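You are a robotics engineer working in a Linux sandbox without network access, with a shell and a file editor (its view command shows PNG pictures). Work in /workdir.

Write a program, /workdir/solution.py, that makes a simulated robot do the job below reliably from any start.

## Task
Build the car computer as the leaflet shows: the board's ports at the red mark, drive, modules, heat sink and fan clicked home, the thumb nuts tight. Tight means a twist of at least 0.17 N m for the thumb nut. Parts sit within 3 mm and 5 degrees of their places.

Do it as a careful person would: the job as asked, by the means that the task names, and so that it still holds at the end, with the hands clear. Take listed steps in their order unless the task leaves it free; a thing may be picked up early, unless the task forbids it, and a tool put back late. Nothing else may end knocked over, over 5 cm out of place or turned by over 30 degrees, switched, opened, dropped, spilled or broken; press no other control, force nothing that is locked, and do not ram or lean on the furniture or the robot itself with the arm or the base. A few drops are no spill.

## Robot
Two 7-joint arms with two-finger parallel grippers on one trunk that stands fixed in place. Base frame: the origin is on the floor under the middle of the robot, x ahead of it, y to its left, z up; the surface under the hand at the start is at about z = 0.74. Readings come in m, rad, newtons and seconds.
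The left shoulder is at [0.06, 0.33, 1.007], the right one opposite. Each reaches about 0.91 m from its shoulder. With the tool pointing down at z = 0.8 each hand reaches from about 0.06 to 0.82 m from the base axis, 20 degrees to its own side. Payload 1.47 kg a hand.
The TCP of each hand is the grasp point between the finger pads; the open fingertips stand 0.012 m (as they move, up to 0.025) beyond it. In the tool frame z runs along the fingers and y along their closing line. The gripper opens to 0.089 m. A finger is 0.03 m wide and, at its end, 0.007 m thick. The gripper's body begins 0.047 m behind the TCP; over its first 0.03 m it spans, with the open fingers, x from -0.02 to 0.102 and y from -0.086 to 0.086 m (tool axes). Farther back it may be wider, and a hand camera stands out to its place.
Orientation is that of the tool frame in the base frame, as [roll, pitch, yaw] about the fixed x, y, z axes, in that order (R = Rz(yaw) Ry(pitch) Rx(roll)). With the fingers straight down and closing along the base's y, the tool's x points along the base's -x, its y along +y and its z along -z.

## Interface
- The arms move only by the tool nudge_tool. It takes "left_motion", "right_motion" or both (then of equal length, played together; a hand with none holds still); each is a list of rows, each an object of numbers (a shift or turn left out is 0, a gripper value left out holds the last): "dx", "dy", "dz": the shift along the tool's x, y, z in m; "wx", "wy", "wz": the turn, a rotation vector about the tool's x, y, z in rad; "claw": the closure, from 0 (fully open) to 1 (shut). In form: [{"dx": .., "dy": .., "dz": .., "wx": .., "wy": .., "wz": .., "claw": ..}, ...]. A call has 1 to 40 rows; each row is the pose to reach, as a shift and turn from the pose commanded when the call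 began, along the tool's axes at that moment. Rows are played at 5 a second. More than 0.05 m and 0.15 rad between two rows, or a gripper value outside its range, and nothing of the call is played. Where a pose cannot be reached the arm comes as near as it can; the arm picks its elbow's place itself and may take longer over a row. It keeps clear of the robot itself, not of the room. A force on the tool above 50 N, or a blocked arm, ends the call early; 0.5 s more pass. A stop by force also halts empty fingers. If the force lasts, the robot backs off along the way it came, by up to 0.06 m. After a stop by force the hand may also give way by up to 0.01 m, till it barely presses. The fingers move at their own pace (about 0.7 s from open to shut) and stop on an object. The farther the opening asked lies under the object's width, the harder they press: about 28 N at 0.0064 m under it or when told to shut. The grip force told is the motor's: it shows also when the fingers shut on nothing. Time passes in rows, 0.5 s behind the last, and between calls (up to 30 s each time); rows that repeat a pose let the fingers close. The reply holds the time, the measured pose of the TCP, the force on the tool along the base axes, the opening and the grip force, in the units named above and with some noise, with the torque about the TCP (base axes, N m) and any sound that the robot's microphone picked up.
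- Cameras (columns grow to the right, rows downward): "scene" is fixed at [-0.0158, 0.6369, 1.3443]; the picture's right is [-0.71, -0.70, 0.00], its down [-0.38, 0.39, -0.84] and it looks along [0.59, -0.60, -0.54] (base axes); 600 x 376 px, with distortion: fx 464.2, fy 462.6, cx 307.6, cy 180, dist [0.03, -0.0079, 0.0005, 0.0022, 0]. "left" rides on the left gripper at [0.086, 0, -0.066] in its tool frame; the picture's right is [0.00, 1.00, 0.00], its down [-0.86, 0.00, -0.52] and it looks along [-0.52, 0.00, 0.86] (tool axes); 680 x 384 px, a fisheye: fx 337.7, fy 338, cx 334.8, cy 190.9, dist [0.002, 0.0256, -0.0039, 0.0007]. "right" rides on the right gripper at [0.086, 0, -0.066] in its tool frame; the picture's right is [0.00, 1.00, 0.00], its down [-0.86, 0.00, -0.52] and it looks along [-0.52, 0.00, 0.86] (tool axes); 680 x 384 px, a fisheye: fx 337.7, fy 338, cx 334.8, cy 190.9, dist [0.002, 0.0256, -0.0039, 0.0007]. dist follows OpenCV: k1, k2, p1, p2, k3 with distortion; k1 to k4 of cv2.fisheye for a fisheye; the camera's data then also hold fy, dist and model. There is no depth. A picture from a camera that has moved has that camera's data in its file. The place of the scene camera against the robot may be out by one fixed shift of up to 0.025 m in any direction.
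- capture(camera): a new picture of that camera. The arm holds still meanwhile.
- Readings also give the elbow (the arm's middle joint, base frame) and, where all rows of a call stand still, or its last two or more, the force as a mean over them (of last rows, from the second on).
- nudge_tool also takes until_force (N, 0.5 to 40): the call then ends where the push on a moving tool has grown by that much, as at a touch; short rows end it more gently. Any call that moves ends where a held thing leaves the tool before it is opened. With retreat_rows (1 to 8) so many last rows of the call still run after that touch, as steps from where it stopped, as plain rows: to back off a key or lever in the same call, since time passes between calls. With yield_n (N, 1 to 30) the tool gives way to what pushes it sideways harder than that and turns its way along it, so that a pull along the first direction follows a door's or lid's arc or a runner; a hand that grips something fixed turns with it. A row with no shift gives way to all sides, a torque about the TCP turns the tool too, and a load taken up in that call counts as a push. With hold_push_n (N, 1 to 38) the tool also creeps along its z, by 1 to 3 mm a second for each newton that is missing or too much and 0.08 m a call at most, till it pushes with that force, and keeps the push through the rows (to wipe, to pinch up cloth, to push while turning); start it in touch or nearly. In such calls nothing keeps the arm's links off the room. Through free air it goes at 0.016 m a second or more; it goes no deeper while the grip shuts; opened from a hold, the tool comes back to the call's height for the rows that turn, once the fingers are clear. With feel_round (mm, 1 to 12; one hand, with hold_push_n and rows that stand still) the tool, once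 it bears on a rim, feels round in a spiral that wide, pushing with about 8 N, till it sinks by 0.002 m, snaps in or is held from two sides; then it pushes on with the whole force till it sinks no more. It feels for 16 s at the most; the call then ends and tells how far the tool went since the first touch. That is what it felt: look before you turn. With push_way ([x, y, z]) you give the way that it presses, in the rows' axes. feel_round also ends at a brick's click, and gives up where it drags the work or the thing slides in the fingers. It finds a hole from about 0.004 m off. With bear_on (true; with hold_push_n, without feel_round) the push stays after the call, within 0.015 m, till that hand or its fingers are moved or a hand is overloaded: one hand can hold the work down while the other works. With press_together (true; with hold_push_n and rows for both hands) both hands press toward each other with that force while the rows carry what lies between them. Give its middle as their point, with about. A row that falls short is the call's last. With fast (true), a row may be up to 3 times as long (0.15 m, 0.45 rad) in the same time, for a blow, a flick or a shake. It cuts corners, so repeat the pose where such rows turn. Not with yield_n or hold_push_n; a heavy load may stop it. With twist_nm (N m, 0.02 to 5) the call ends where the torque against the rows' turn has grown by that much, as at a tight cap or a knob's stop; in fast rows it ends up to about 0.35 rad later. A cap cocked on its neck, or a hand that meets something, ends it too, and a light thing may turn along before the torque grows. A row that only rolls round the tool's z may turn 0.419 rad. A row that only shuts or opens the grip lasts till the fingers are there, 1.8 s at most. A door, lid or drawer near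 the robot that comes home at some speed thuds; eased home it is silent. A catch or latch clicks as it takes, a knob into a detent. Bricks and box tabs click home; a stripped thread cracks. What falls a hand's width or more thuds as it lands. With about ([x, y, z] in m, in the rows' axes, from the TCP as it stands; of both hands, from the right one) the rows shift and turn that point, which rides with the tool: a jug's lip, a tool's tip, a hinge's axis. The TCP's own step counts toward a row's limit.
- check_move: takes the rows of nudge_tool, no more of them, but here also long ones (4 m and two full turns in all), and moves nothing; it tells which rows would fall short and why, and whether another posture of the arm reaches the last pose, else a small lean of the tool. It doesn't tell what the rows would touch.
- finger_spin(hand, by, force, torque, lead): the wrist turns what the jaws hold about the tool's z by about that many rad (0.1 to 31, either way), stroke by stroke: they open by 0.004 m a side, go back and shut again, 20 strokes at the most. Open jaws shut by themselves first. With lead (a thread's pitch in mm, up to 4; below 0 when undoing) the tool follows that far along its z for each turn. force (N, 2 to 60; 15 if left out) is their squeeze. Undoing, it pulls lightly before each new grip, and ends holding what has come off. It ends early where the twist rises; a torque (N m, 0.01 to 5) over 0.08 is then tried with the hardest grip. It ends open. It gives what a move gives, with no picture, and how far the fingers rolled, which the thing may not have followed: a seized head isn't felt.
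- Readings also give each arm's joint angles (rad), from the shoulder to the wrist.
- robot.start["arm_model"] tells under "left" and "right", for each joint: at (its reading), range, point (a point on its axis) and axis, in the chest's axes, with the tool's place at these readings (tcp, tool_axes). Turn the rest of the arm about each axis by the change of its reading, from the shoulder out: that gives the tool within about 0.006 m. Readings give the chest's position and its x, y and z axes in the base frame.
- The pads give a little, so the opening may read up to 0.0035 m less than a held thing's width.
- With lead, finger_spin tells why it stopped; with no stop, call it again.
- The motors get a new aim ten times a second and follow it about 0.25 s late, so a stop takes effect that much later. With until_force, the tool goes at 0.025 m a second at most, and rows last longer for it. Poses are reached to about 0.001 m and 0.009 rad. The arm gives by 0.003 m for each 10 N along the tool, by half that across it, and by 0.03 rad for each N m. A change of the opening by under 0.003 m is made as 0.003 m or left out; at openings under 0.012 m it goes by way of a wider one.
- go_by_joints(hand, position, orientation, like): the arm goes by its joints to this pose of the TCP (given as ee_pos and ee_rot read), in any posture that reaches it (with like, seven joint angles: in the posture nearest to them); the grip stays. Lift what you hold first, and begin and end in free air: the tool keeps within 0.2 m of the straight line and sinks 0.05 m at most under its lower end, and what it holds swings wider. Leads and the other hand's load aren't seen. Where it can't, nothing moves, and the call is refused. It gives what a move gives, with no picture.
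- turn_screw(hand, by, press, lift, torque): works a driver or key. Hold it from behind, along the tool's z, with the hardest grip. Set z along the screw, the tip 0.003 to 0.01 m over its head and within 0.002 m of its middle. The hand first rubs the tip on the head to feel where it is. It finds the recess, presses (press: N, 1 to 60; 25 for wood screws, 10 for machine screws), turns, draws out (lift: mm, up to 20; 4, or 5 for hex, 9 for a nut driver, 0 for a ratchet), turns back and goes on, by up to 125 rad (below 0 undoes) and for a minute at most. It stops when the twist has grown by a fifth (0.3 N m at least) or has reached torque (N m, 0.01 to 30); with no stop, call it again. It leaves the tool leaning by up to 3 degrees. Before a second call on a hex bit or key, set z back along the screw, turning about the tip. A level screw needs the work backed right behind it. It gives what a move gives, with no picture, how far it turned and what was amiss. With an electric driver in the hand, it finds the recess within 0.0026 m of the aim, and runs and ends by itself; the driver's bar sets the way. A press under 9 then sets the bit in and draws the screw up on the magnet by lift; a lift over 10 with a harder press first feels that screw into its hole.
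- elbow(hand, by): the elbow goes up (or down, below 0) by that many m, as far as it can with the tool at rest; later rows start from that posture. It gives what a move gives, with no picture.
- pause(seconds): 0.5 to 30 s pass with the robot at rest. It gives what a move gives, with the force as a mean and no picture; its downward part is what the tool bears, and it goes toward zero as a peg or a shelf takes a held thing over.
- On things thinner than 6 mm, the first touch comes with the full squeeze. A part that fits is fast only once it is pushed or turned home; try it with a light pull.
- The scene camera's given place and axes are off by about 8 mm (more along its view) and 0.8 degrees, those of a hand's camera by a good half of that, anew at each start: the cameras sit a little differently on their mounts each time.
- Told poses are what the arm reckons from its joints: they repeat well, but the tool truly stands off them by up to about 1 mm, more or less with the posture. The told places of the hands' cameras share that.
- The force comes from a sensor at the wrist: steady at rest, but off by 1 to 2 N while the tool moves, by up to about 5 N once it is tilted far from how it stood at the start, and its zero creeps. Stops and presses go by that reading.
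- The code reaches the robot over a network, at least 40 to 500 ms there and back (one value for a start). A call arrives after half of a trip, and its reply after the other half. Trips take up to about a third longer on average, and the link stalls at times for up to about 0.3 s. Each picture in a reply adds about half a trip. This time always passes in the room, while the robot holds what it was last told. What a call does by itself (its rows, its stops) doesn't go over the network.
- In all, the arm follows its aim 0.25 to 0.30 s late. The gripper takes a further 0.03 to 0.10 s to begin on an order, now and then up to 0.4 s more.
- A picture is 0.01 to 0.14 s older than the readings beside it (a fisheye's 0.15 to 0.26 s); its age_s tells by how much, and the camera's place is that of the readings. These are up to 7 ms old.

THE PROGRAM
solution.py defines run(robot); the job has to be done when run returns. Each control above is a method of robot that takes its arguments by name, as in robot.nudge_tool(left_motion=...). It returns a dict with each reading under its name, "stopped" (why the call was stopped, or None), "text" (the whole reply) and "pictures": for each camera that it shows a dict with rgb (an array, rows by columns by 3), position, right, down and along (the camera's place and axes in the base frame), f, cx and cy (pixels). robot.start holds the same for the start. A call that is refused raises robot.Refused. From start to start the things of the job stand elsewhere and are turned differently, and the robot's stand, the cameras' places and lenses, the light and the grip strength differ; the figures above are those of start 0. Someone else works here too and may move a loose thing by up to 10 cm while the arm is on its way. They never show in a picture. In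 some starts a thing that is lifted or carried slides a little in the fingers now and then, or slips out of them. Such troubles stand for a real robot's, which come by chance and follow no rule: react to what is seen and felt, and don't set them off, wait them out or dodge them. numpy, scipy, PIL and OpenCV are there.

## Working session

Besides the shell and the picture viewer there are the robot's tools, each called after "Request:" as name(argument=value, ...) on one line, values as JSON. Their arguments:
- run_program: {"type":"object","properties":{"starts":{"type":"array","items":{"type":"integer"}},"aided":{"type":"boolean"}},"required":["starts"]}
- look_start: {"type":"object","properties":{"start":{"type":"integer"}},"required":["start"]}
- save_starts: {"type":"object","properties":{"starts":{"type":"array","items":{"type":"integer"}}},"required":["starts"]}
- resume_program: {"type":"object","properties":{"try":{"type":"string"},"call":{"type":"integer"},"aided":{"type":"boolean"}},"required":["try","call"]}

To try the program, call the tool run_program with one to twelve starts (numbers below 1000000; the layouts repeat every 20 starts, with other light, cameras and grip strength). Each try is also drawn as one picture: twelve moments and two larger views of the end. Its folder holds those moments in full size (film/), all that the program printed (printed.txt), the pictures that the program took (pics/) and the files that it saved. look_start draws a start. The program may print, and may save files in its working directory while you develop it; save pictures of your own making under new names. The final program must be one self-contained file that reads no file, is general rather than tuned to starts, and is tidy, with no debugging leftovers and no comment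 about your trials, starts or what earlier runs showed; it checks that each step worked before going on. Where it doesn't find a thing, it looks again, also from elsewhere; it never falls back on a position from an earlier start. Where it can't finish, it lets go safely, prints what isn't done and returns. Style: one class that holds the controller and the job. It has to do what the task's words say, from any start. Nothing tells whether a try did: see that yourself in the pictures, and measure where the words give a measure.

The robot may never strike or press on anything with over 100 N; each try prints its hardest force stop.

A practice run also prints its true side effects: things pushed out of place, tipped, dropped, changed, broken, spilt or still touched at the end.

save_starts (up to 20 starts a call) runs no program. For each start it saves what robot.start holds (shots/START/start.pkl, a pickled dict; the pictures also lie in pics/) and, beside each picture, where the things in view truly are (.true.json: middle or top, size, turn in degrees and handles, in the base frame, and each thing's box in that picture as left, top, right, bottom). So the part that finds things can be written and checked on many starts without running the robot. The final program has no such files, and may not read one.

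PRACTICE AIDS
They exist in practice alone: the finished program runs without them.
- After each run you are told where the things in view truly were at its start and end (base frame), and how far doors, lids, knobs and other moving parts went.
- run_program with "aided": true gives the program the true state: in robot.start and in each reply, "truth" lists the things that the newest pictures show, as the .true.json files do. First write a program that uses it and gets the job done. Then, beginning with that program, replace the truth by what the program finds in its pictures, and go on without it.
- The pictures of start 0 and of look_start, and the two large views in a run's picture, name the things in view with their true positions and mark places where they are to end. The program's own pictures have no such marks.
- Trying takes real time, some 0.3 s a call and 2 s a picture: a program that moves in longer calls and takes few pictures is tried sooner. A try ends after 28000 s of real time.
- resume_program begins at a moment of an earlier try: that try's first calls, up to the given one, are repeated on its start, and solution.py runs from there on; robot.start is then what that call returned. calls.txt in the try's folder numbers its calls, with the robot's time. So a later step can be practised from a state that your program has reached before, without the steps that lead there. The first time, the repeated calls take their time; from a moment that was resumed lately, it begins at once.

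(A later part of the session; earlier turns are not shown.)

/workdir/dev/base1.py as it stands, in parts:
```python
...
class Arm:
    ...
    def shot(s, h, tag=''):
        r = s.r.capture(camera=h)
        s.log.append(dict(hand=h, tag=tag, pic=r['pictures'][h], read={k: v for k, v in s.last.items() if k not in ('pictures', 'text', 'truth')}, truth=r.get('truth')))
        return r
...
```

```bash
cd /workdir; ls runs/004*; cut -c1-190 runs/004*/printed.txt | head -60
```

```text
calls.txt
film
film.png
log.pkl
pics
printed.txt
solution.py
STOP stopped in row 5 (right hand): the arm was blocked (forearm on something outside); the commanded pose is now the measured one
look left chassis [0.509 0.073 0.879] err [-0.6 -0.5  0.2] [-0. -0. -0.] -2.62 [0.642, 0.257, -0.127, 1.986, 0.042, 0.901, -2.649]
look left chassis [0.492 0.032 0.876] err [0.3 0.1 0.2] [ 0.001  0.    -0.002] -1.62 [0.894, 0.281, -0.216, 1.983, -0.248, 0.88, -1.501]
look left chassis [0.532 0.086 0.875] err [-0.2 -0.1  0.2] [-0.003 -0.004 -0.002] -1.22 [0.649, 0.251, -0.272, 2.053, 0.499, 0.789, -1.529]
look left chassis [0.549 0.058 0.879] err [ 0.3  0.1 -0.6] [-0.004  0.002  0.005] -0.23 [0.88, 0.421, -0.422, 1.792, 0.199, 0.974, -0.361]
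look left chassis [0.519 0.073 0.875] err [-0.1 -0.   0.1] [ 0.002  0.005 -0.   ] 0.59 [1.173, 0.195, -0.634, 2.22, -0.082, 0.513, 0.628]
look left chassis [0.554 0.099 0.876] err [-0.   0.5  0.3] [ 0.001  0.    -0.001] 1.25 [0.976, 0.447, -0.658, 1.815, 0.422, 1.038, 0.99]
look left chassis [0.532 0.071 0.876] err [ 0.5 -0.2  0.2] [-0.001 -0.006  0.002] 2.14 [1.295, 0.567, -0.871, 1.765, 0.271, 1.105, 1.913]
look left board [0.633 0.398 0.841] err [ 0.1 -0.5 -1.3] [0.002 0.005 0.002] 1.4 [0.456, 0.644, -0.744, 1.703, 0.614, 1.045, 1.031]
look left board [0.617 0.376 0.842] err [ 0. -0.  0.] [ 0.004  0.    -0.   ] 0.77 [0.764, 0.475, -0.829, 2.08, 0.272, 0.52, 0.567]
look left board [0.625 0.391 0.841] err [0.2 0.1 0.4] [-0.004  0.002 -0.005] -0.11 [0.356, 0.463, -0.511, 1.899, 0.328, 0.761, -0.335]
look left board [0.614 0.412 0.845] err [ 0.1 -0.  -0.2] [-0.003 -0.003 -0.   ] -1.15 [-0.056, 0.36, -0.195, 2.014, 0.691, 0.691, -1.597]
look left board [0.633 0.369 0.842] err [ 0.2  0.2 -0.2] [-0.     0.001  0.001] -1.53 [0.333, 0.517, -0.37, 1.772, -0.093, 0.887, -1.504]
look left board [0.627 0.387 0.841] err [-0.5 -0.2  0.2] [-0.001 -0.004  0.002] -2.62 [0.003, 0.421, -0.098, 1.888, -0.009, 0.749, -2.616]
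look left memory module [0.65  0.27  0.821] err [-0.6 -0.3 -0.8] [ 0.007  0.    -0.   ] -2.54 [0.133, 0.574, -0.035, 1.684, 0.017, 0.888, -2.548]
look left memory module [0.64  0.258 0.822] err [0.6 0.2 0.2] [ 0.002 -0.001 -0.004] -1.33 [0.52, 0.628, -0.368, 1.655, -0.096, 0.962, -1.306]
look left memory module [0.62  0.266 0.822] err [0.2 0.5 0.3] [-0.001 -0.002  0.003] 0.08 [0.635, 0.443, -0.534, 2.039, 0.382, 0.543, -0.183]
look left memory module [0.64  0.272 0.822] err [-0.4 -0.2 -0.2] [ 0.  0. -0.] 1.53 [0.517, 0.653, -0.63, 1.703, 0.789, 1.054, 1.086]
look left power module [0.563 0.254 0.822] err [ 0.3 -0.1 -0.2] [0.004 0.002 0.002] 1.71 [0.92, 0.463, -0.817, 2.054, 0.466, 0.81, 1.386]
look left power module [0.57  0.265 0.823] err [-0.3  0.3 -0.6] [ 0.005  0.004 -0.   ] 0.08 [0.499, 0.597, -0.466, 1.679, 0.281, 1.243, -0.112]
look left power module [0.563 0.286 0.823] err [ 0.2 -0.3  0.9] [-0.006  0.006  0.003] -1.58 [0.211, 0.318, -0.194, 2.087, 0.37, 0.766, -1.812]
look left power module [0.557 0.262 0.823] err [-0.1 -0.5  0.1] [-0.004 -0.002 -0.007] -2.52 [0.353, 0.209, -0.195, 2.335, -0.328, 0.363, -2.288]
look left cooling fan [0.494 0.262 0.821] err [-0.6  0.4 -0.1] [ 0.004 -0.002  0.002] -2.59 [0.237, 0.138, -0.082, 2.342, 0.014, 0.667, -2.595]
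look left cooling fan [0.489 0.242 0.823] err [ 0.6 -0.2 -0. ] [ 0.001 -0.005  0.001] -1.21 [0.565, 0.194, -0.255, 2.262, -0.323, 0.81, -1.019]
look left cooling fan [0.472 0.261 0.823] err [-0.2  0.9 -0. ] [ 0.001 -0.002 -0.003] 0.14 [0.515, -0.016, -0.349, 2.604, -0.087, 0.354, 0.201]
look left heat sink [0.488 0.34  0.824] err [-1.  -1.1  0.8] [0.    0.002 0.005] -0.07 [0.403, 0.105, -0.424, 2.382, 0.07, 0.667, -0.108]
look left heat sink [0.494 0.326 0.822] err [ 0.7  0.3 -0.7] [-0.003  0.002  0.002] -1.4 [0.414, 0.157, -0.293, 2.33, -0.387, 0.735, -1.148]
look left heat sink [0.511 0.349 0.821] err [-0.  -0.5  0.2] [ 0.002 -0.001 -0.004] -2.73 [0.113, 0.281, -0.195, 2.112, 0.164, 0.944, -2.833]
look left disk drive [0.504 0.44  0.824] err [-0.6  0.3  0. ] [ 0.002 -0.004  0.003] -2.78 [0.038, 0.185, -0.283, 2.272, 0.079, 0.696, -2.84]
look left disk drive [0.503 0.42  0.822] err [ 0.4  0.5 -0.4] [-0.003 -0.002  0.002] -1.48 [0.33, 0.204, -0.429, 2.29, -0.335, 0.702, -1.272]
look left disk drive [0.484 0.439 0.822] err [ 0.3 -0.1  0.7] [-0.002 -0.002 -0.   ] -0.33 [0.239, 0.054, -0.489, 2.522, 0.22, 0.384, -0.485]
look right chassis [0.509 0.073 0.879] err [ 0.3 -0.1 -0. ] [ 0.004 -0.002  0.   ] -2.41 [0.754, 0.529, -0.031, 1.578, 0.023, 1.035, -2.426]
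look right chassis [0.492 0.114 0.876] err [-0.2 -0.5  0.2] [-0.001  0.005 -0.003] -1.44 [1.079, 0.627, -0.262, 1.464, -0.115, 1.096, -1.421]
look right chassis [0.532 0.06  0.875] err [ 0.1  0.8 -1. ] [-0.005 -0.002  0.004] -0.98 [0.815, 0.469, -0.223, 1.752, 0.489, 0.813, -1.271]
look right chassis [0.549 0.088 0.879] err [-0.4 -0.7  0.4] [-0.002 -0.005 -0.002] -0.03 [1.004, 0.714, -0.431, 1.34, 0.307, 1.147, -0.199]
look right chassis [0.519 0.073 0.875] err [0.1 0.1 0.4] [ 0.004  0.003 -0.002] 0.81 [1.421, 0.548, -0.738, 1.817, 0.227, 0.698, 0.641]
look right chassis [0.554 0.047 0.876] err [ 0.1 -0.2 -0.5] [ 0.001 -0.003  0.001] 1.47 [1.126, 0.731, -0.716, 1.436, 0.595, 1.197, 1.157]
look right chassis [0.533 0.025 0.876] err [ 0.3 -0.1  0.7] [-0.004  0.005  0.   ] 2.13 [1.285, 0.576, -0.833, 1.758, 0.724, 0.986, 1.703]
look right cover [ 0.662 -0.161  0.843] err [-0.1 -0.3 -0.3] [ 0.008 -0.     0.001] 1.79 [0.817, 0.812, -0.805, 1.478, 0.726, 1.14, 1.403]
look right cover [ 0.646 -0.139  0.844] err [-0.3  0.8  0. ] [-0.001 -0.002 -0.002] 1.18 [1.112, 0.757, -0.881, 1.705, 0.393, 0.806, 0.922]
look right cover [ 0.654 -0.154  0.843] err [-0.4 -0.2  0.4] [ 0.001 -0.003 -0.003] 0.3 [0.789, 0.651, -0.604, 1.649, 0.422, 0.874, 0.04]
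look right cover [ 0.643 -0.176  0.842] err [ 0.2 -0.5 -0.4] [0.    0.002 0.001] -0.68 [0.473, 0.442, -0.272, 1.951, 0.703, 0.534, -1.173]
look right cover [ 0.662 -0.136  0.841] err [0.1 0.4 0.5] [ 0.002 -0.002  0.   ] -1.17 [0.646, 0.794, -0.382, 1.307, 0.04, 1.166, -1.23]
look right cover [ 0.655 -0.152  0.843] err [-0.1 -0.3  0.1] [-0.006 -0.    -0.001] -2.53 [0.379, 0.581, -0.086, 1.627, -0.019, 0.857, -2.52]
look right red spacer [ 0.576 -0.157  0.831] err [-0.1 -0.2 -0.3] [ 0.002  0.003 -0.001] -2.52 [0.4, 0.408, -0.082, 1.918, 0.044, 0.813, -2.548]
look right red spacer [ 0.568 -0.145  0.831] err [ 0.1  0.2 -0.2] [-0.004 -0.001  0.006] -1.1 [0.773, 0.52, -0.377, 1.784, -0.103, 1.0, -1.086]
look right red spacer [ 0.549 -0.156  0.833] err [ 0.2 -0.1  0.3] [-0.002  0.003  0.   ] 0.33 [0.965, 0.3, -0.609, 2.21, 0.215, 0.506, 0.171]
look right red spacer [ 0.568 -0.165  0.831] err [-0.2 -0.1 -0.1] [-0.001 -0.001 -0.002] 1.74 [0.838, 0.45, -0.675, 1.991, 0.77, 0.883, 1.251]
look right thumb nut [ 0.472 -0.148  0.83 ] err [ 0.4  0.2 -0.3] [-0.004  0.002 -0.002] 1.97 [1.265, 0.223, -0.855, 2.293, 0.26, 0.714, 1.784]
look right thumb nut [ 0.497 -0.148  0.83 ] err [-0.1  0.3 -0.1] [ 0.001 -0.002  0.   ] 0.31 [0.81, 0.45, -0.511, 1.888, 0.319, 1.171, 0.098]
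look right thumb nut [ 0.472 -0.163  0.833] err [-0.3 -0.2  0.8] [-0.003 -0.    -0.003] -1.29 [0.621, 0.101, -0.3, 2.367, 0.372, 0.651, -1.539]
look right thumb nut [ 0.448 -0.141  0.83 ] err [-0.1 -0.  -1.1] [ 0.     0.    -0.001] -2.26 [0.703, 0.014, -0.211, 2.536, -0.524, 0.429, -1.887]
```

```bash
cd /workdir
python3 - <<'EOF'
import pickle,cv2,numpy as np
L=pickle.load(open('runs/004_start5/log.pkl','rb'))
print(L[0]['read'])
for i,l in enumerate(L):
    if l['tag'] in('fingers','other'): print(i,l['hand'],l['tag'],l['read']['left_gripper_width'],l['read']['right_gripper_width'])
ims=[l['pic']['rgb'][::-1,::-1,::-1] for l in L if l['tag']=='other']
ims.append(np.pad(cv2.imread('shots/5/pics/000_right.png')[::-1,::-1],0))
cv2.imwrite('pics/m.png',np.vstack([np.hstack(ims[i:i+2]) for i in (0,2,4)]))
EOF
ls runs/004_start5/film
```

```text
{'stopped': None, 'clock': 3.9, 'left_ee_pos': [0.5086, 0.0725, 0.8788], 'left_ee_rot': [3.142, 0.0, -3.142], 'left_force': [0.1, -0.1, -0.2], 'left_mean force': [0.44, -0.25, -0.71], 'left_moment': [0.0, 0.01, 0.0], 'left_gripper_width': 0.0887, 'left_gripper_force': 0.0, 'left_joint angles': [0.642, 0.257, -0.127, 1.986, 0.042, 0.901, -2.649], 'left_elbow': [0.1639, 0.261, 1.2772], 'right_ee_pos': [0.4082, -0.3007, 1.0264], 'right_ee_rot': [3.139, 0.003, 2.786], 'right_force': [0.0, 0.1, -0.2], 'right_mean force': [-0.09, 0.18, -0.22], 'right_moment': [-0.01, 0.0, 0.01], 'right_gripper_width': 0.0887, 'right_gripper_force': 0.0, 'right_joint angles': [0.548, -0.483, -0.382, 2.293, -0.18, 1.3, -2.532], 'right_elbow': [-0.0089, -0.3951, 1.289], "left joints allow a turn about the tool's z of": [0.349, -6.283], 'the right forearm leant on something, up to 17 N': '', 'chest position': [0.0001, 0.0005, 1.0069], 'chest axes': [[1.0, 0.0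, 0.0], [0.0, 1.0, -0.0004], [0.0, 0.0004, 1.0]], 'stops so far': 1}
30 left fingers 0.0887 0.0887
31 left fingers 0.0708 0.0887
32 left fingers 0.0528 0.0887
33 left fingers 0.036 0.0887
34 left fingers 0.018 0.0887
35 left fingers 0.0 0.0887
57 right fingers 0.0887 0.0887
58 left other 0.0887 0.0887
59 right fingers 0.0887 0.0441
60 left other 0.0887 0.0441
61 right fingers 0.0887 0.0
62 left other 0.0887 0.0
63 left other 0.0887 0.0887
64 left other 0.0887 0.0447
00_0s.png
01_20s.png
02_33s.png
03_53s.png
04_74s.png
05_88s.png
06_108s.png
07_122s.png
08_146s.png
09_175s.png
10_196s.png
11_225s.png
```

View /workdir/pics/m.png

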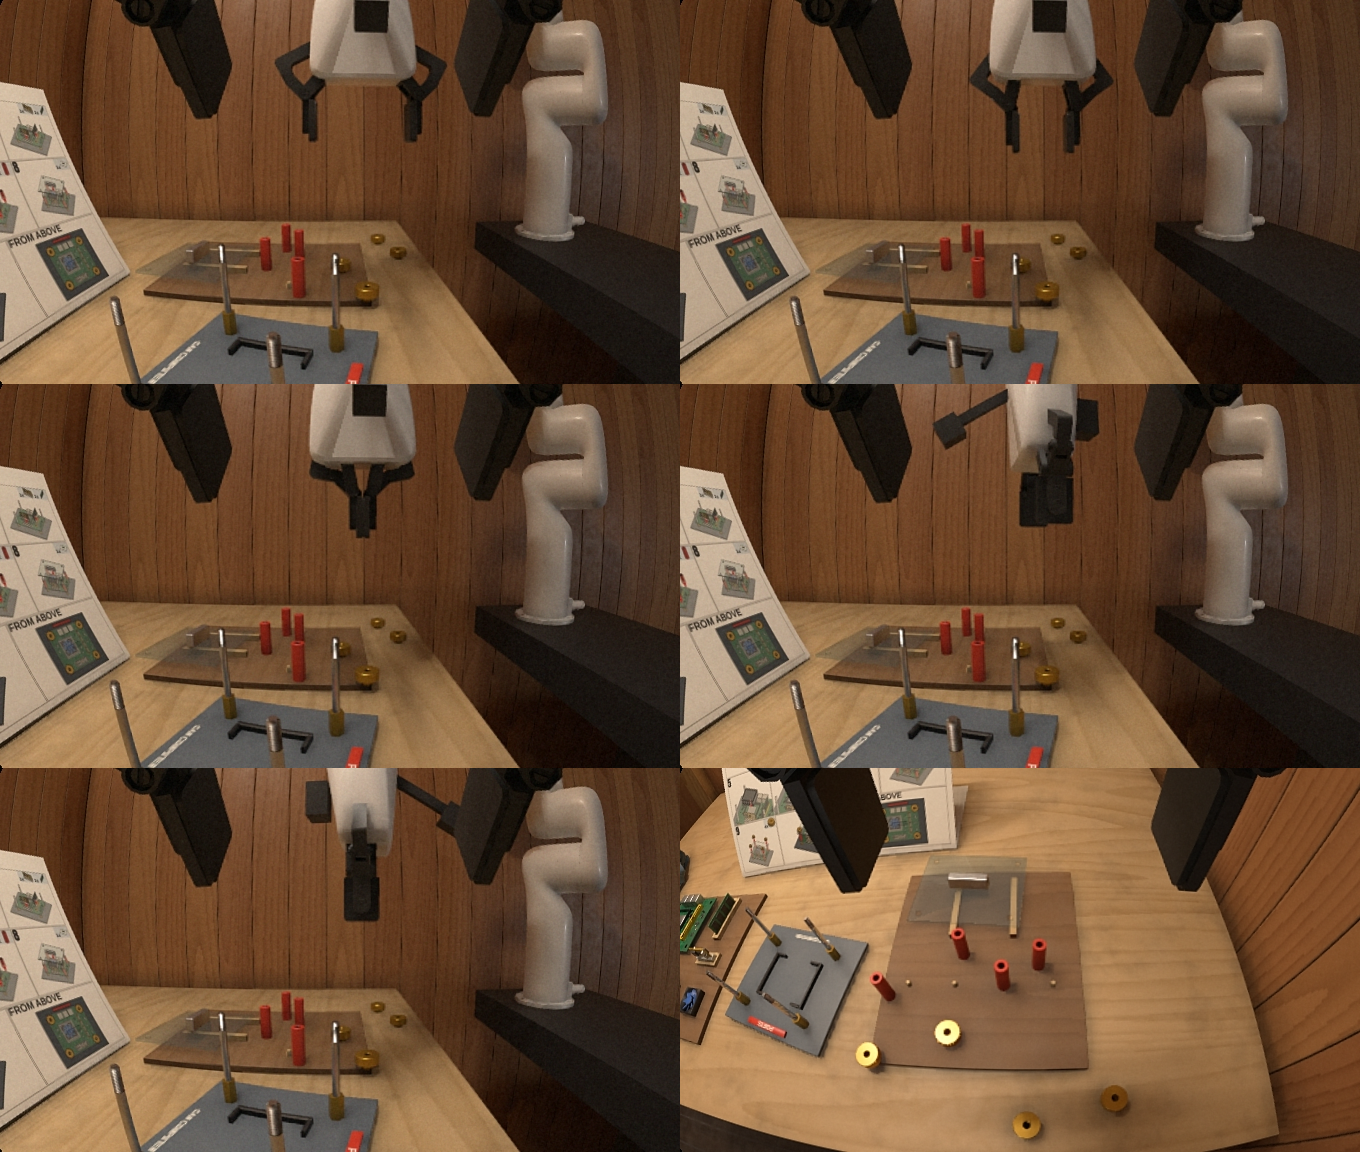

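View /workdir/runs/004_start5/film.png

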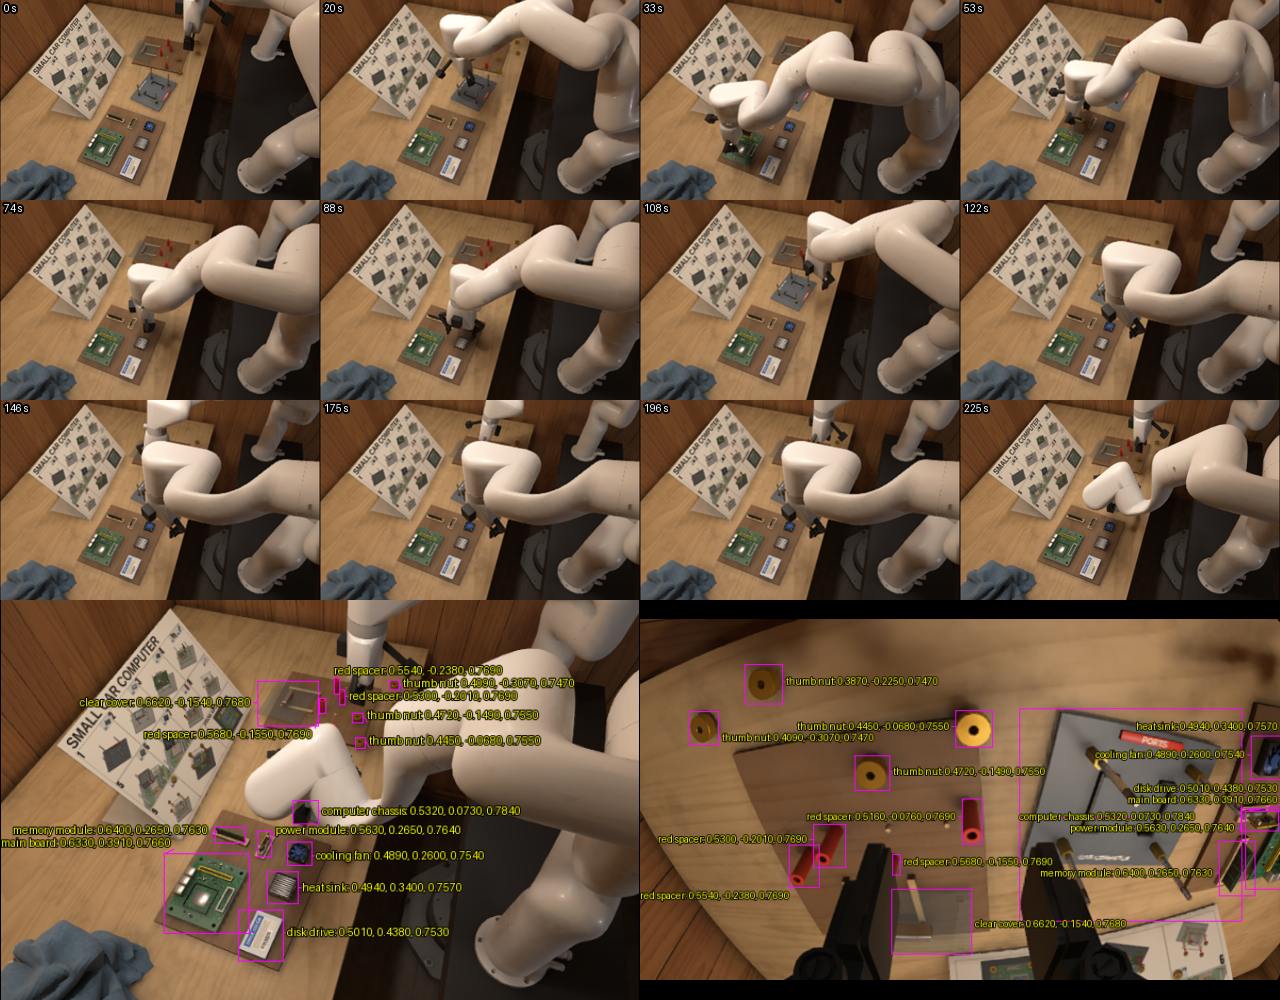

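```bash
cd /workdir; cat > dev/cam0.py <<'EOF'
import numpy as np, cv2, pickle
from scipy.spatial.transform import Rotation as Rot
class View:
    def __init__(s, pic, corr=None):
        s.pic=pic; s.rgb=pic['rgb']; s.f=np.array([pic['f'],pic['fy']]); s.c=np.array([pic['cx'],pic['cy']]); s.k=np.array(pic['dist'])
        R=np.c_[pic['right'],pic['down'],pic['along']]; u,_,v=np.linalg.svd(R); s.R0=u@v; s.p0=np.array(pic['position'])
        s.set(np.zeros(6) if corr is None else corr)
    def set(s,c):
        s.R=s.R0@Rot.from_rotvec(c[3:]).as_matrix(); s.p=s.p0+s.R0@c[:3]
    def proj(s,P):
        Q=(np.asarray(P)-s.p)@s.R; r=np.hypot(Q[...,0],Q[...,1])+1e-12; t=np.arctan2(r,Q[...,2]); t2=t*t; k=s.k
        d=t*(1+t2*(k[0]+t2*(k[1]+t2*(k[2]+t2*k[3]))))
        return Q[...,:2]*(d/r)[...,None]*s.f+s.c
    def rayc(s,uv):
        x=(np.asarray(uv,float)-s.c)/s.f; d=np.hypot(x[...,0],x[...,1])+1e-12; t=d.copy(); k=s.k
        for _ in range(8):
            t2=t*t; t=d/(1+t2*(k[0]+t2*(k[1]+t2*(k[2]+t2*k[3]))))
        return np.concatenate([x*(np.sin(t)/d)[...,None],np.cos(t)[...,None]],-1)
    def ray(s,uv): return s.rayc(uv)@s.R.T
    def hit(s,uv,z):
        r=s.ray(uv); return s.p+r*((z-s.p[2])/r[...,2])[...,None]
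    def plane(s,o,ex,ey,w,h,res):
        xs=(np.arange(int(w/res))+0.5)*res-w/2; ys=h/2-(np.arange(int(h/res))+0.5)*res
        P=np.array(o)+xs[None,:,None]*np.array(ex)+ys[:,None,None]*np.array(ey)
        uv=s.proj(P).astype(np.float32)
        return cv2.remap(s.rgb,uv[...,0],uv[...,1],cv2.INTER_CUBIC)
EOF
cat > dev/ba.py <<'EOF'
import sys; sys.path.insert(0,'dev')
from cam0 import *
from scipy.optimize import least_squares
L=pickle.load(open('runs/004_start5/log.pkl','rb'))
V=[View(l['pic']) for l in L]
sift=cv2.SIFT_create(1500,contrastThreshold=0.02)
# ortho-rectify on z=0.755 to help matching
F=[]
for l,v in zip(L,V):
    c=v.hit(np.array([335,150.]),0.755); res=0.0005;W=0.4
    if l['tag'] in('fingers','other'): F.append(None); continue
    im=v.plane(c,[1,0,0],[0,1,0],W,W,res); g=cv2.cvtColor(im,cv2.COLOR_RGB2GRAY)
    kp,de=sift.detectAndCompute(g,None)
    pt=np.array([k.pt for k in kp]); P=np.c_[c[0]+(pt[:,0]+.5)*res-W/2,c[1]+W/2-(pt[:,1]+.5)*res,np.full(len(pt),0.755)]
    uv=v.proj(P); ok=(uv[:,0]>8)&(uv[:,0]<672)&(uv[:,1]>8)&(uv[:,1]<376)&~((uv[:,1]>235)&(abs(abs(uv[:,0]-335)-190)<90))
    F.append((uv[ok],de[ok],P[ok]))
M=[]
bf=cv2.BFMatcher()
for i in range(len(V)):
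    for j in range(i):
        if F[i] is None or F[j] is None or np.linalg.norm(V[i].p-V[j].p)>0.3: continue
        for m,n in bf.knnMatch(F[i][1],F[j][1],k=2):
            if m.distance<0.7*n.distance and np.linalg.norm(F[i][2][m.queryIdx]-F[j][2][m.trainIdx])<0.02:
                M.append((i,j,*V[i].rayc(F[i][0][m.queryIdx]),*V[j].rayc(F[j][0][m.trainIdx])))
M=np.array(M); print(len(M)); I=M[:,0].astype(int); J=M[:,1].astype(int)
H=np.array([l['hand']=='right' for l in L]).astype(int)
R0=np.array([v.R0 for v in V]); P0=np.array([v.p0 for v in V])
def poses(x):
    c=x[:12].reshape(2,6)[H]+(x[12:].reshape(-1,6) if len(x)>12 else 0)
    return R0@Rot.from_rotvec(c[:,3:]).as_matrix(), P0+np.einsum('nij,nj->ni',R0,c[:,:3])
def res(x):
    R,P=poses(x); a=np.einsum('nij,nj->ni',R[I],M[:,2:5]); b=np.einsum('nij,nj->ni',R[J],M[:,5:8]); n=np.cross(a,b); n/=np.linalg.norm(n,axis=1)[:,None]
    r=np.sum(n*(P[I]-P[J]),1)*1e3
    return r
x=np.zeros(12)
for fs in (3,1,0.3):
    x=least_squares(res,x,loss='cauchy',f_scale=fs,x_scale=1e-3).x; print(np.round(x*1e3,2),np.median(abs(res(x))))
w=np.tile([1/0.0005]*3+[1/0.002]*3,len(V))*0.15
x2=np.r_[x,np.zeros(6*len(V))]
for it in range(8):
    r=res(x2); W=1/np.sqrt(1+(r/0.3)**2)
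    Jm=np.array([(res(x2+np.eye(len(x2))[k]*1e-6)-r)/1e-6 for k in range(len(x2))]).T*W[:,None]
    A=Jm.T@Jm; g=Jm.T@(r*W); A[12:,12:]+=np.diag(w**2); g[12:]+=w**2*x2[12:]
    x2-=np.linalg.solve(A,g)
print(np.round(x2[:12]*1e3,2),np.median(abs(res(x2)))); print(np.round(x2[12:].reshape(-1,6).std(0)*1e3,2))
C=x2[:12].reshape(2,6)[H]+x2[12:].reshape(-1,6)
pickle.dump(C,open('dev/corr5.pkl','wb'))
EOF
time python3 dev/ba.py
```

```text
5438
[ 0.1  -5.44 -6.28 -4.17 -1.34  6.6  -1.87  2.62 12.14  5.06  3.76  5.13] 0.3677667758770533
[ 1.000e-02 -5.650e+00 -6.320e+00 -4.950e+00 -9.700e-01  6.450e+00
 -1.990e+00  2.560e+00  1.215e+01  5.320e+00  4.180e+00  4.730e+00] 0.3415828323993994
[-0.06 -5.63 -6.46 -4.98 -0.68  6.14 -2.3   2.58 11.86  6.04  5.42  4.62] 0.3153592582956495
[-0.22 -5.43 -6.46 -4.96 -0.    6.36 -1.82  2.71 12.82  3.82  2.79  5.46] 0.15790271635932074
[0.31 0.36 0.34 1.47 1.09 1.24]
real	0m14.367s
user	0m19.263s
sys	0m1.571s
```

```bash
cd /workdir; cat > dev/meas.py <<'EOF'
import sys; sys.path.insert(0,'dev')
from cam0 import *
L=pickle.load(open('runs/004_start5/log.pkl','rb')); C=pickle.load(open('dev/corr5.pkl','rb'))
V=[View(l['pic'],c) for l,c in zip(L,C)]
def ids(tag): return [i for i,l in enumerate(L) if l['tag']==tag]
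def grid(im,w,h,res,step=0.01,oy=0):
    im=np.ascontiguousarray(im[...,::-1]); H,W=im.shape[:2]
    for k in range(-20,21):
        x=int(round((k*step+w/2)/res-.5)); y=int(round((h/2-k*step)/res-.5))
        if 0<=x<W: cv2.line(im,(x,H-8),(x,H),(0,255,255),1); cv2.putText(im,str(round(k*step*1e3)),(x-8,H-10),0,0.35,(0,255,255),1)
        if 0<=y<H: cv2.line(im,(0,y),(8,y),(0,255,255),1); cv2.putText(im,str(round((k*step+oy)*1e3)),(9,y+4),0,0.35,(0,255,255),1)
        for j in range(-20,21):
            y=int(round((h/2-j*step)/res-.5))
            if 0<=x<W and 0<=y<H: im[y,max(x-1,0):x+2]=(255,0,255); im[max(y-1,0):y+2,x]=(255,0,255)
    return im
def top(I,x,y,z,yaw,w,h,res,step=0.01):
    a=np.radians(yaw); ims=[V[i].plane([x,y,z],[np.cos(a),np.sin(a),0],[-np.sin(a),np.cos(a),0],w,h,res).astype(float) for i in I]
    ims=np.array(ims); ims[ims.sum(-1)==0]=np.nan
    m=np.nan_to_num(np.nanmedian(ims,0)); m=(255*(m/255)**0.75).astype(np.uint8)
    return grid(m,w,h,res,step)
def side(i,x,y,z,yaw,w,h,res,step=0.01):
    a=np.radians(yaw); m=V[i].plane([x,y,z],[np.cos(a),np.sin(a),0],[0,0,1],w,h,res); m=(255*(m/255)**0.7).astype(np.uint8)
    im=grid(m,w,h,res,step,z); cv2.putText(im,str(i),(30,14),0,0.5,(0,255,0),1); return im
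def save(rows,f='pics/m.png'):
    rows=[np.hstack([np.pad(i,((0,max(j.shape[0] for j in r)-i.shape[0]),(0,2),(0,0))) for i in r]) for r in rows]
    W=max(r.shape[1] for r in rows); cv2.imwrite(f,np.vstack([np.pad(r,((0,2),(0,W-r.shape[1]),(0,0))) for r in rows]))
def focus(I,x,y,yaw,w,h,zs):
    a=np.radians(yaw); out=[]
    for z in zs:
        ims=np.array([cv2.cvtColor(V[i].plane([x,y,z],[np.cos(a),np.sin(a),0],[-np.sin(a),np.cos(a),0],w,h,0.0003),cv2.COLOR_RGB2GRAY).astype(float) for i in I])
        ims=np.log(ims+10); ims-=np.array([cv2.GaussianBlur(m,(0,0),6) for m in ims])
        out.append((np.median(ims,0)**2).mean())
    return zs[int(np.argmax(out))]
EOF
python3 - <<'EOF' 2>&1 | grep -v -i warn
import sys; sys.path.insert(0,'dev')
from meas import *
I=ids('chassis'); zs=np.arange(0.735,0.78,0.00025)
a=np.radians(78); ex=np.array([np.cos(a),np.sin(a)]); ey=np.array([-np.sin(a),np.cos(a)]); c=np.array([.532,.073])
print('text',focus(I,*(c-0.063*ey),78,0.06,0.014,zs),'ports',focus(I,*(c+0.064*ey),78,0.03,0.008,zs))
print('table',focus(I,0.43,0.09,0,0.03,0.08,zs))
B=ids('board'); print('board',focus(B,0.633+0.0,0.391-0.052,-94,0.015,0.05,zs), 'drive',focus(ids('disk drive'),0.501,0.438,-94,0.05,0.03,zs))
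save([[top(I,.532,.073,0.747,78,0.2,0.17,0.0002),top(B,.633,.391,0.759,-94,0.15,0.13,0.00017)]])
EOF
```

```text
text 0.7504999999999983 ports 0.7544999999999978
table 0.7412499999999993
board 0.7612499999999971 drive 0.7589999999999973
```

View /workdir/pics/m.png

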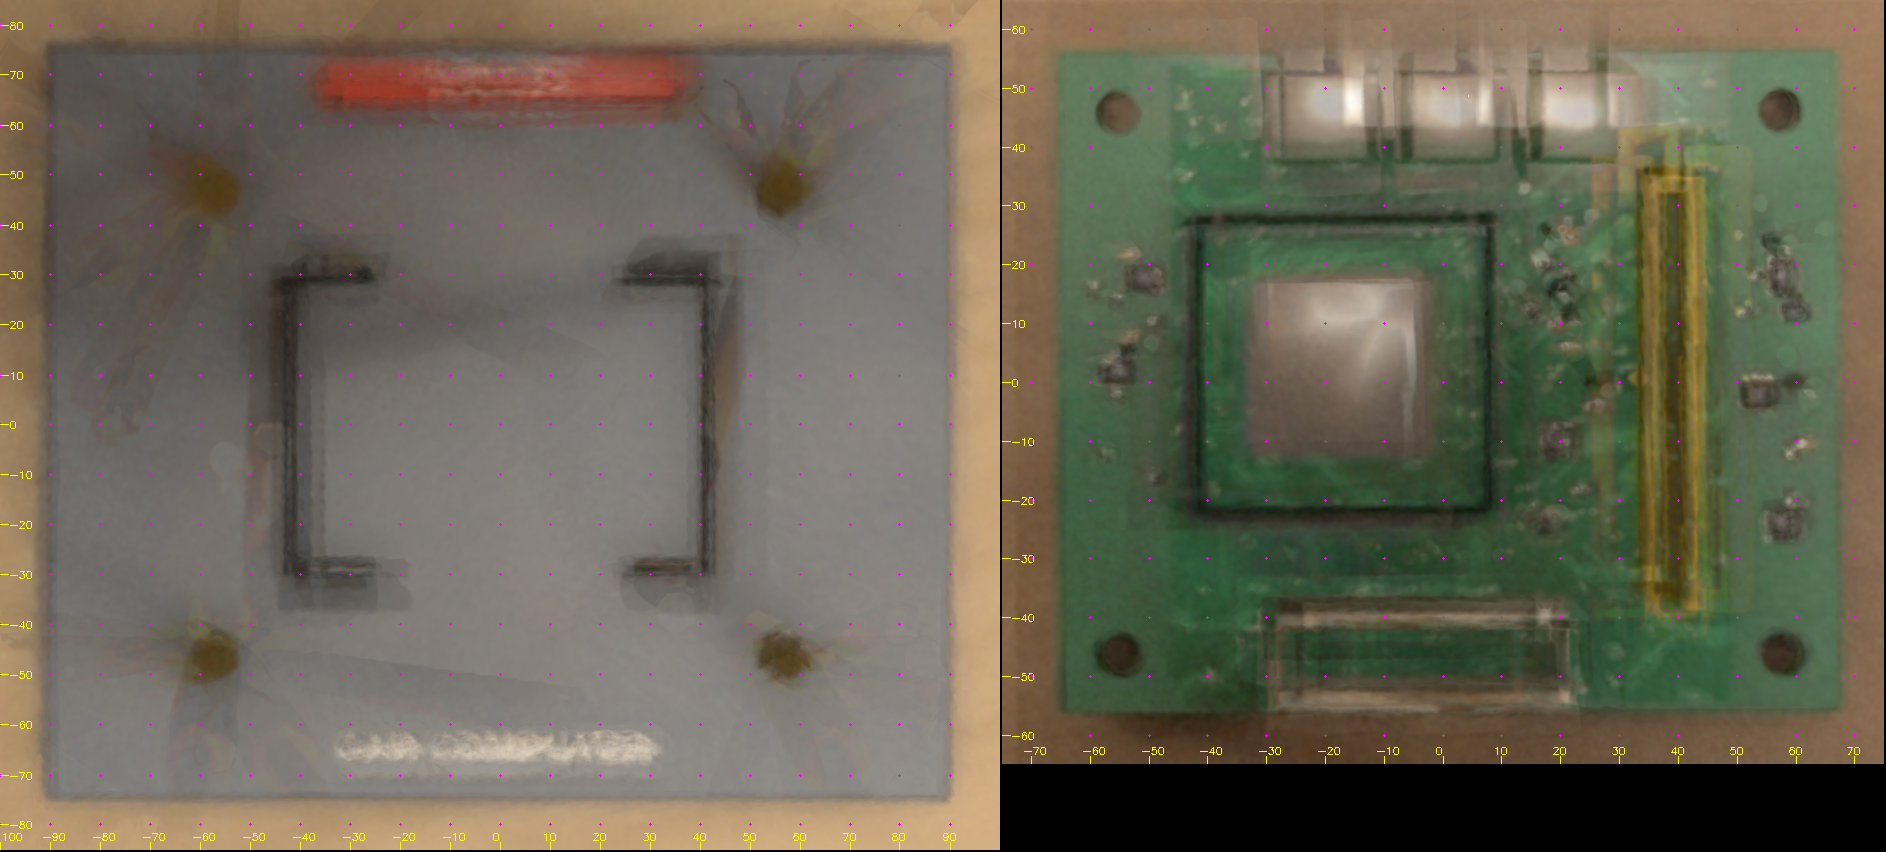

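```bash
cd /workdir; python3 - <<'EOF' 2>&1 | grep -v -i warn
import sys; sys.path.insert(0,'dev')
from meas import *
for t in ('memory module','power module','cooling fan','heat sink','disk drive','cover','red spacer','thumb nut','board'): print(t,ids(t))
def crop(i,P,s=110,z=3.2):
    u=V[i].proj(np.array(P)); m=cv2.getRectSubPix(V[i].rgb,(int(s*1.45),s),(float(u[0]),float(u[1])))[::-1,::-1,::-1]
    m=(255*(m/255.)**0.65).astype(np.uint8); return cv2.resize(m,(464,320),interpolation=cv2.INTER_CUBIC)
rows=[[crop(i,[.64,.265,.763],160) for i in ids('memory module')],[crop(i,[.563,.265,.764],120) for i in ids('power module')],
 [crop(i,[.494,.34,.757],170) for i in ids('heat sink')]+[crop(ids('cooling fan')[1],[.489,.26,.754],150)],
 [crop(ids('thumb nut')[k],[.472,-.149,.755],90) for k in (1,3)]+[crop(ids('red spacer')[1],[.568,-.155,.769],120),crop(ids('cover')[4],[.662,-.154,.768],120)]]
save(rows)
EOF
```

```text
memory module [13, 14, 15, 16]
power module [17, 18, 19, 20]
cooling fan [21, 22, 23]
heat sink [24, 25, 26]
disk drive [27, 28, 29]
cover [43, 44, 45, 46, 47, 48]
red spacer [49, 50, 51, 52]
thumb nut [53, 54, 55, 56]
board [7, 8, 9, 10, 11, 12]
```

View /workdir/pics/m.png

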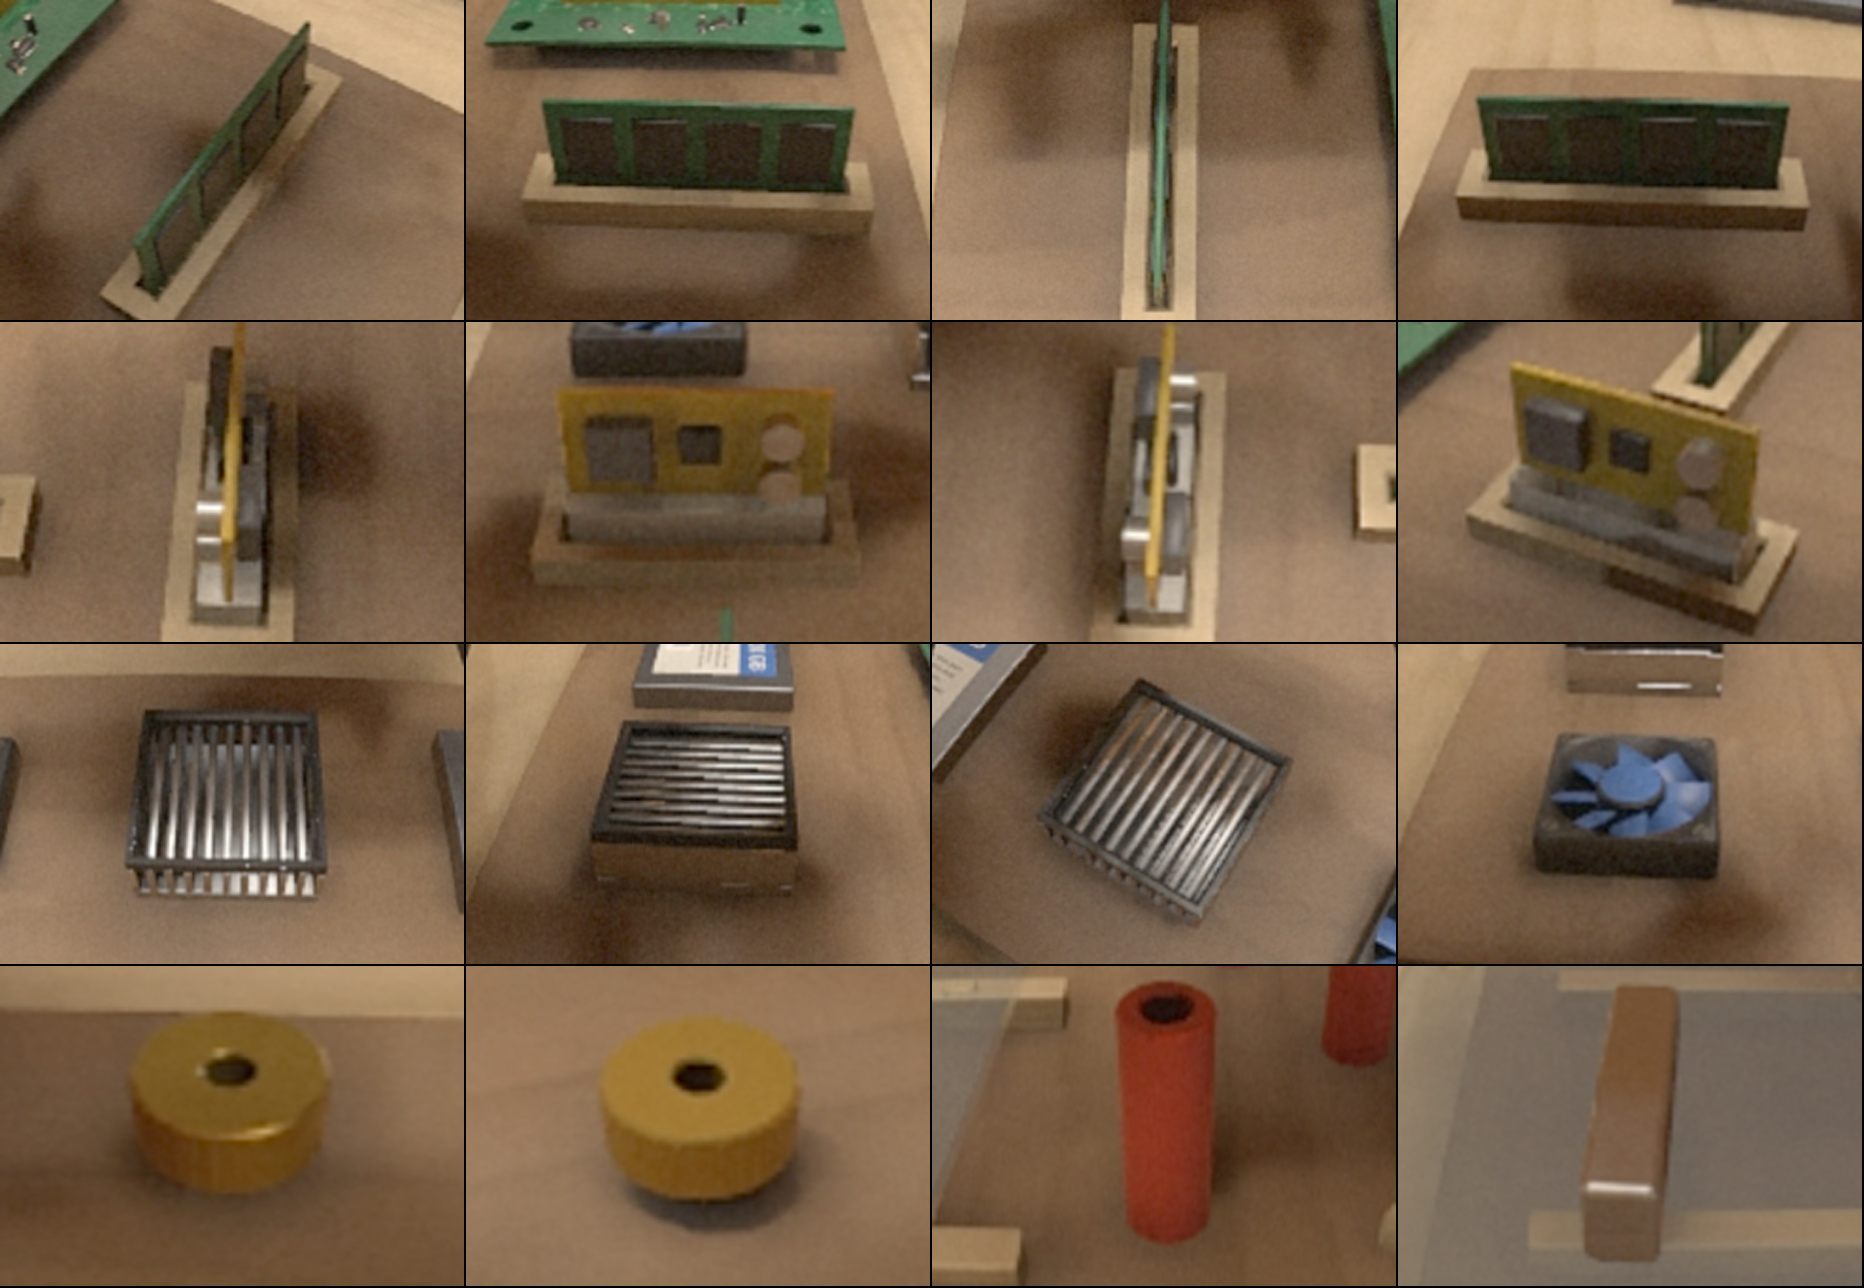

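```bash
cd /workdir; python3 - <<'EOF' 2>&1 | grep -v -i warn
import sys; sys.path.insert(0,'dev')
from meas import *
out=[]
for n in range(20):
    d=pickle.load(open(f'shots/{n}/start.pkl','rb'))
    a=View(d['pictures']['left']).plane([0.62,0.0,0.74],[0,-1,0],[1,0,0],1.36,0.9,0.003)
    b=View(d['pictures']['right']).plane([0.62,0.0,0.74],[0,-1,0],[1,0,0],1.36,0.9,0.003)
    k=int((0.68+0.03)/0.003); a[:,k:]=b[:,k:]
    a=np.ascontiguousarray(a[...,::-1])
    for y in np.arange(-0.6,0.61,0.1):
        for x in np.arange(0.2,1.05,0.1):
            cv2.circle(a,(int((0.68-y)/0.003),int((1.07-x)/0.003)),1,(255,255,0) if abs(y+0.5)>0.01 and abs(x-0.8)>0.01 else (255,0,255),-1)
    cv2.putText(a,str(n),(3,20),0,0.7,(0,255,255),2); out.append(a)
save([out[i:i+4] for i in range(0,20,4)])
EOF
```

```text
(no output)
```

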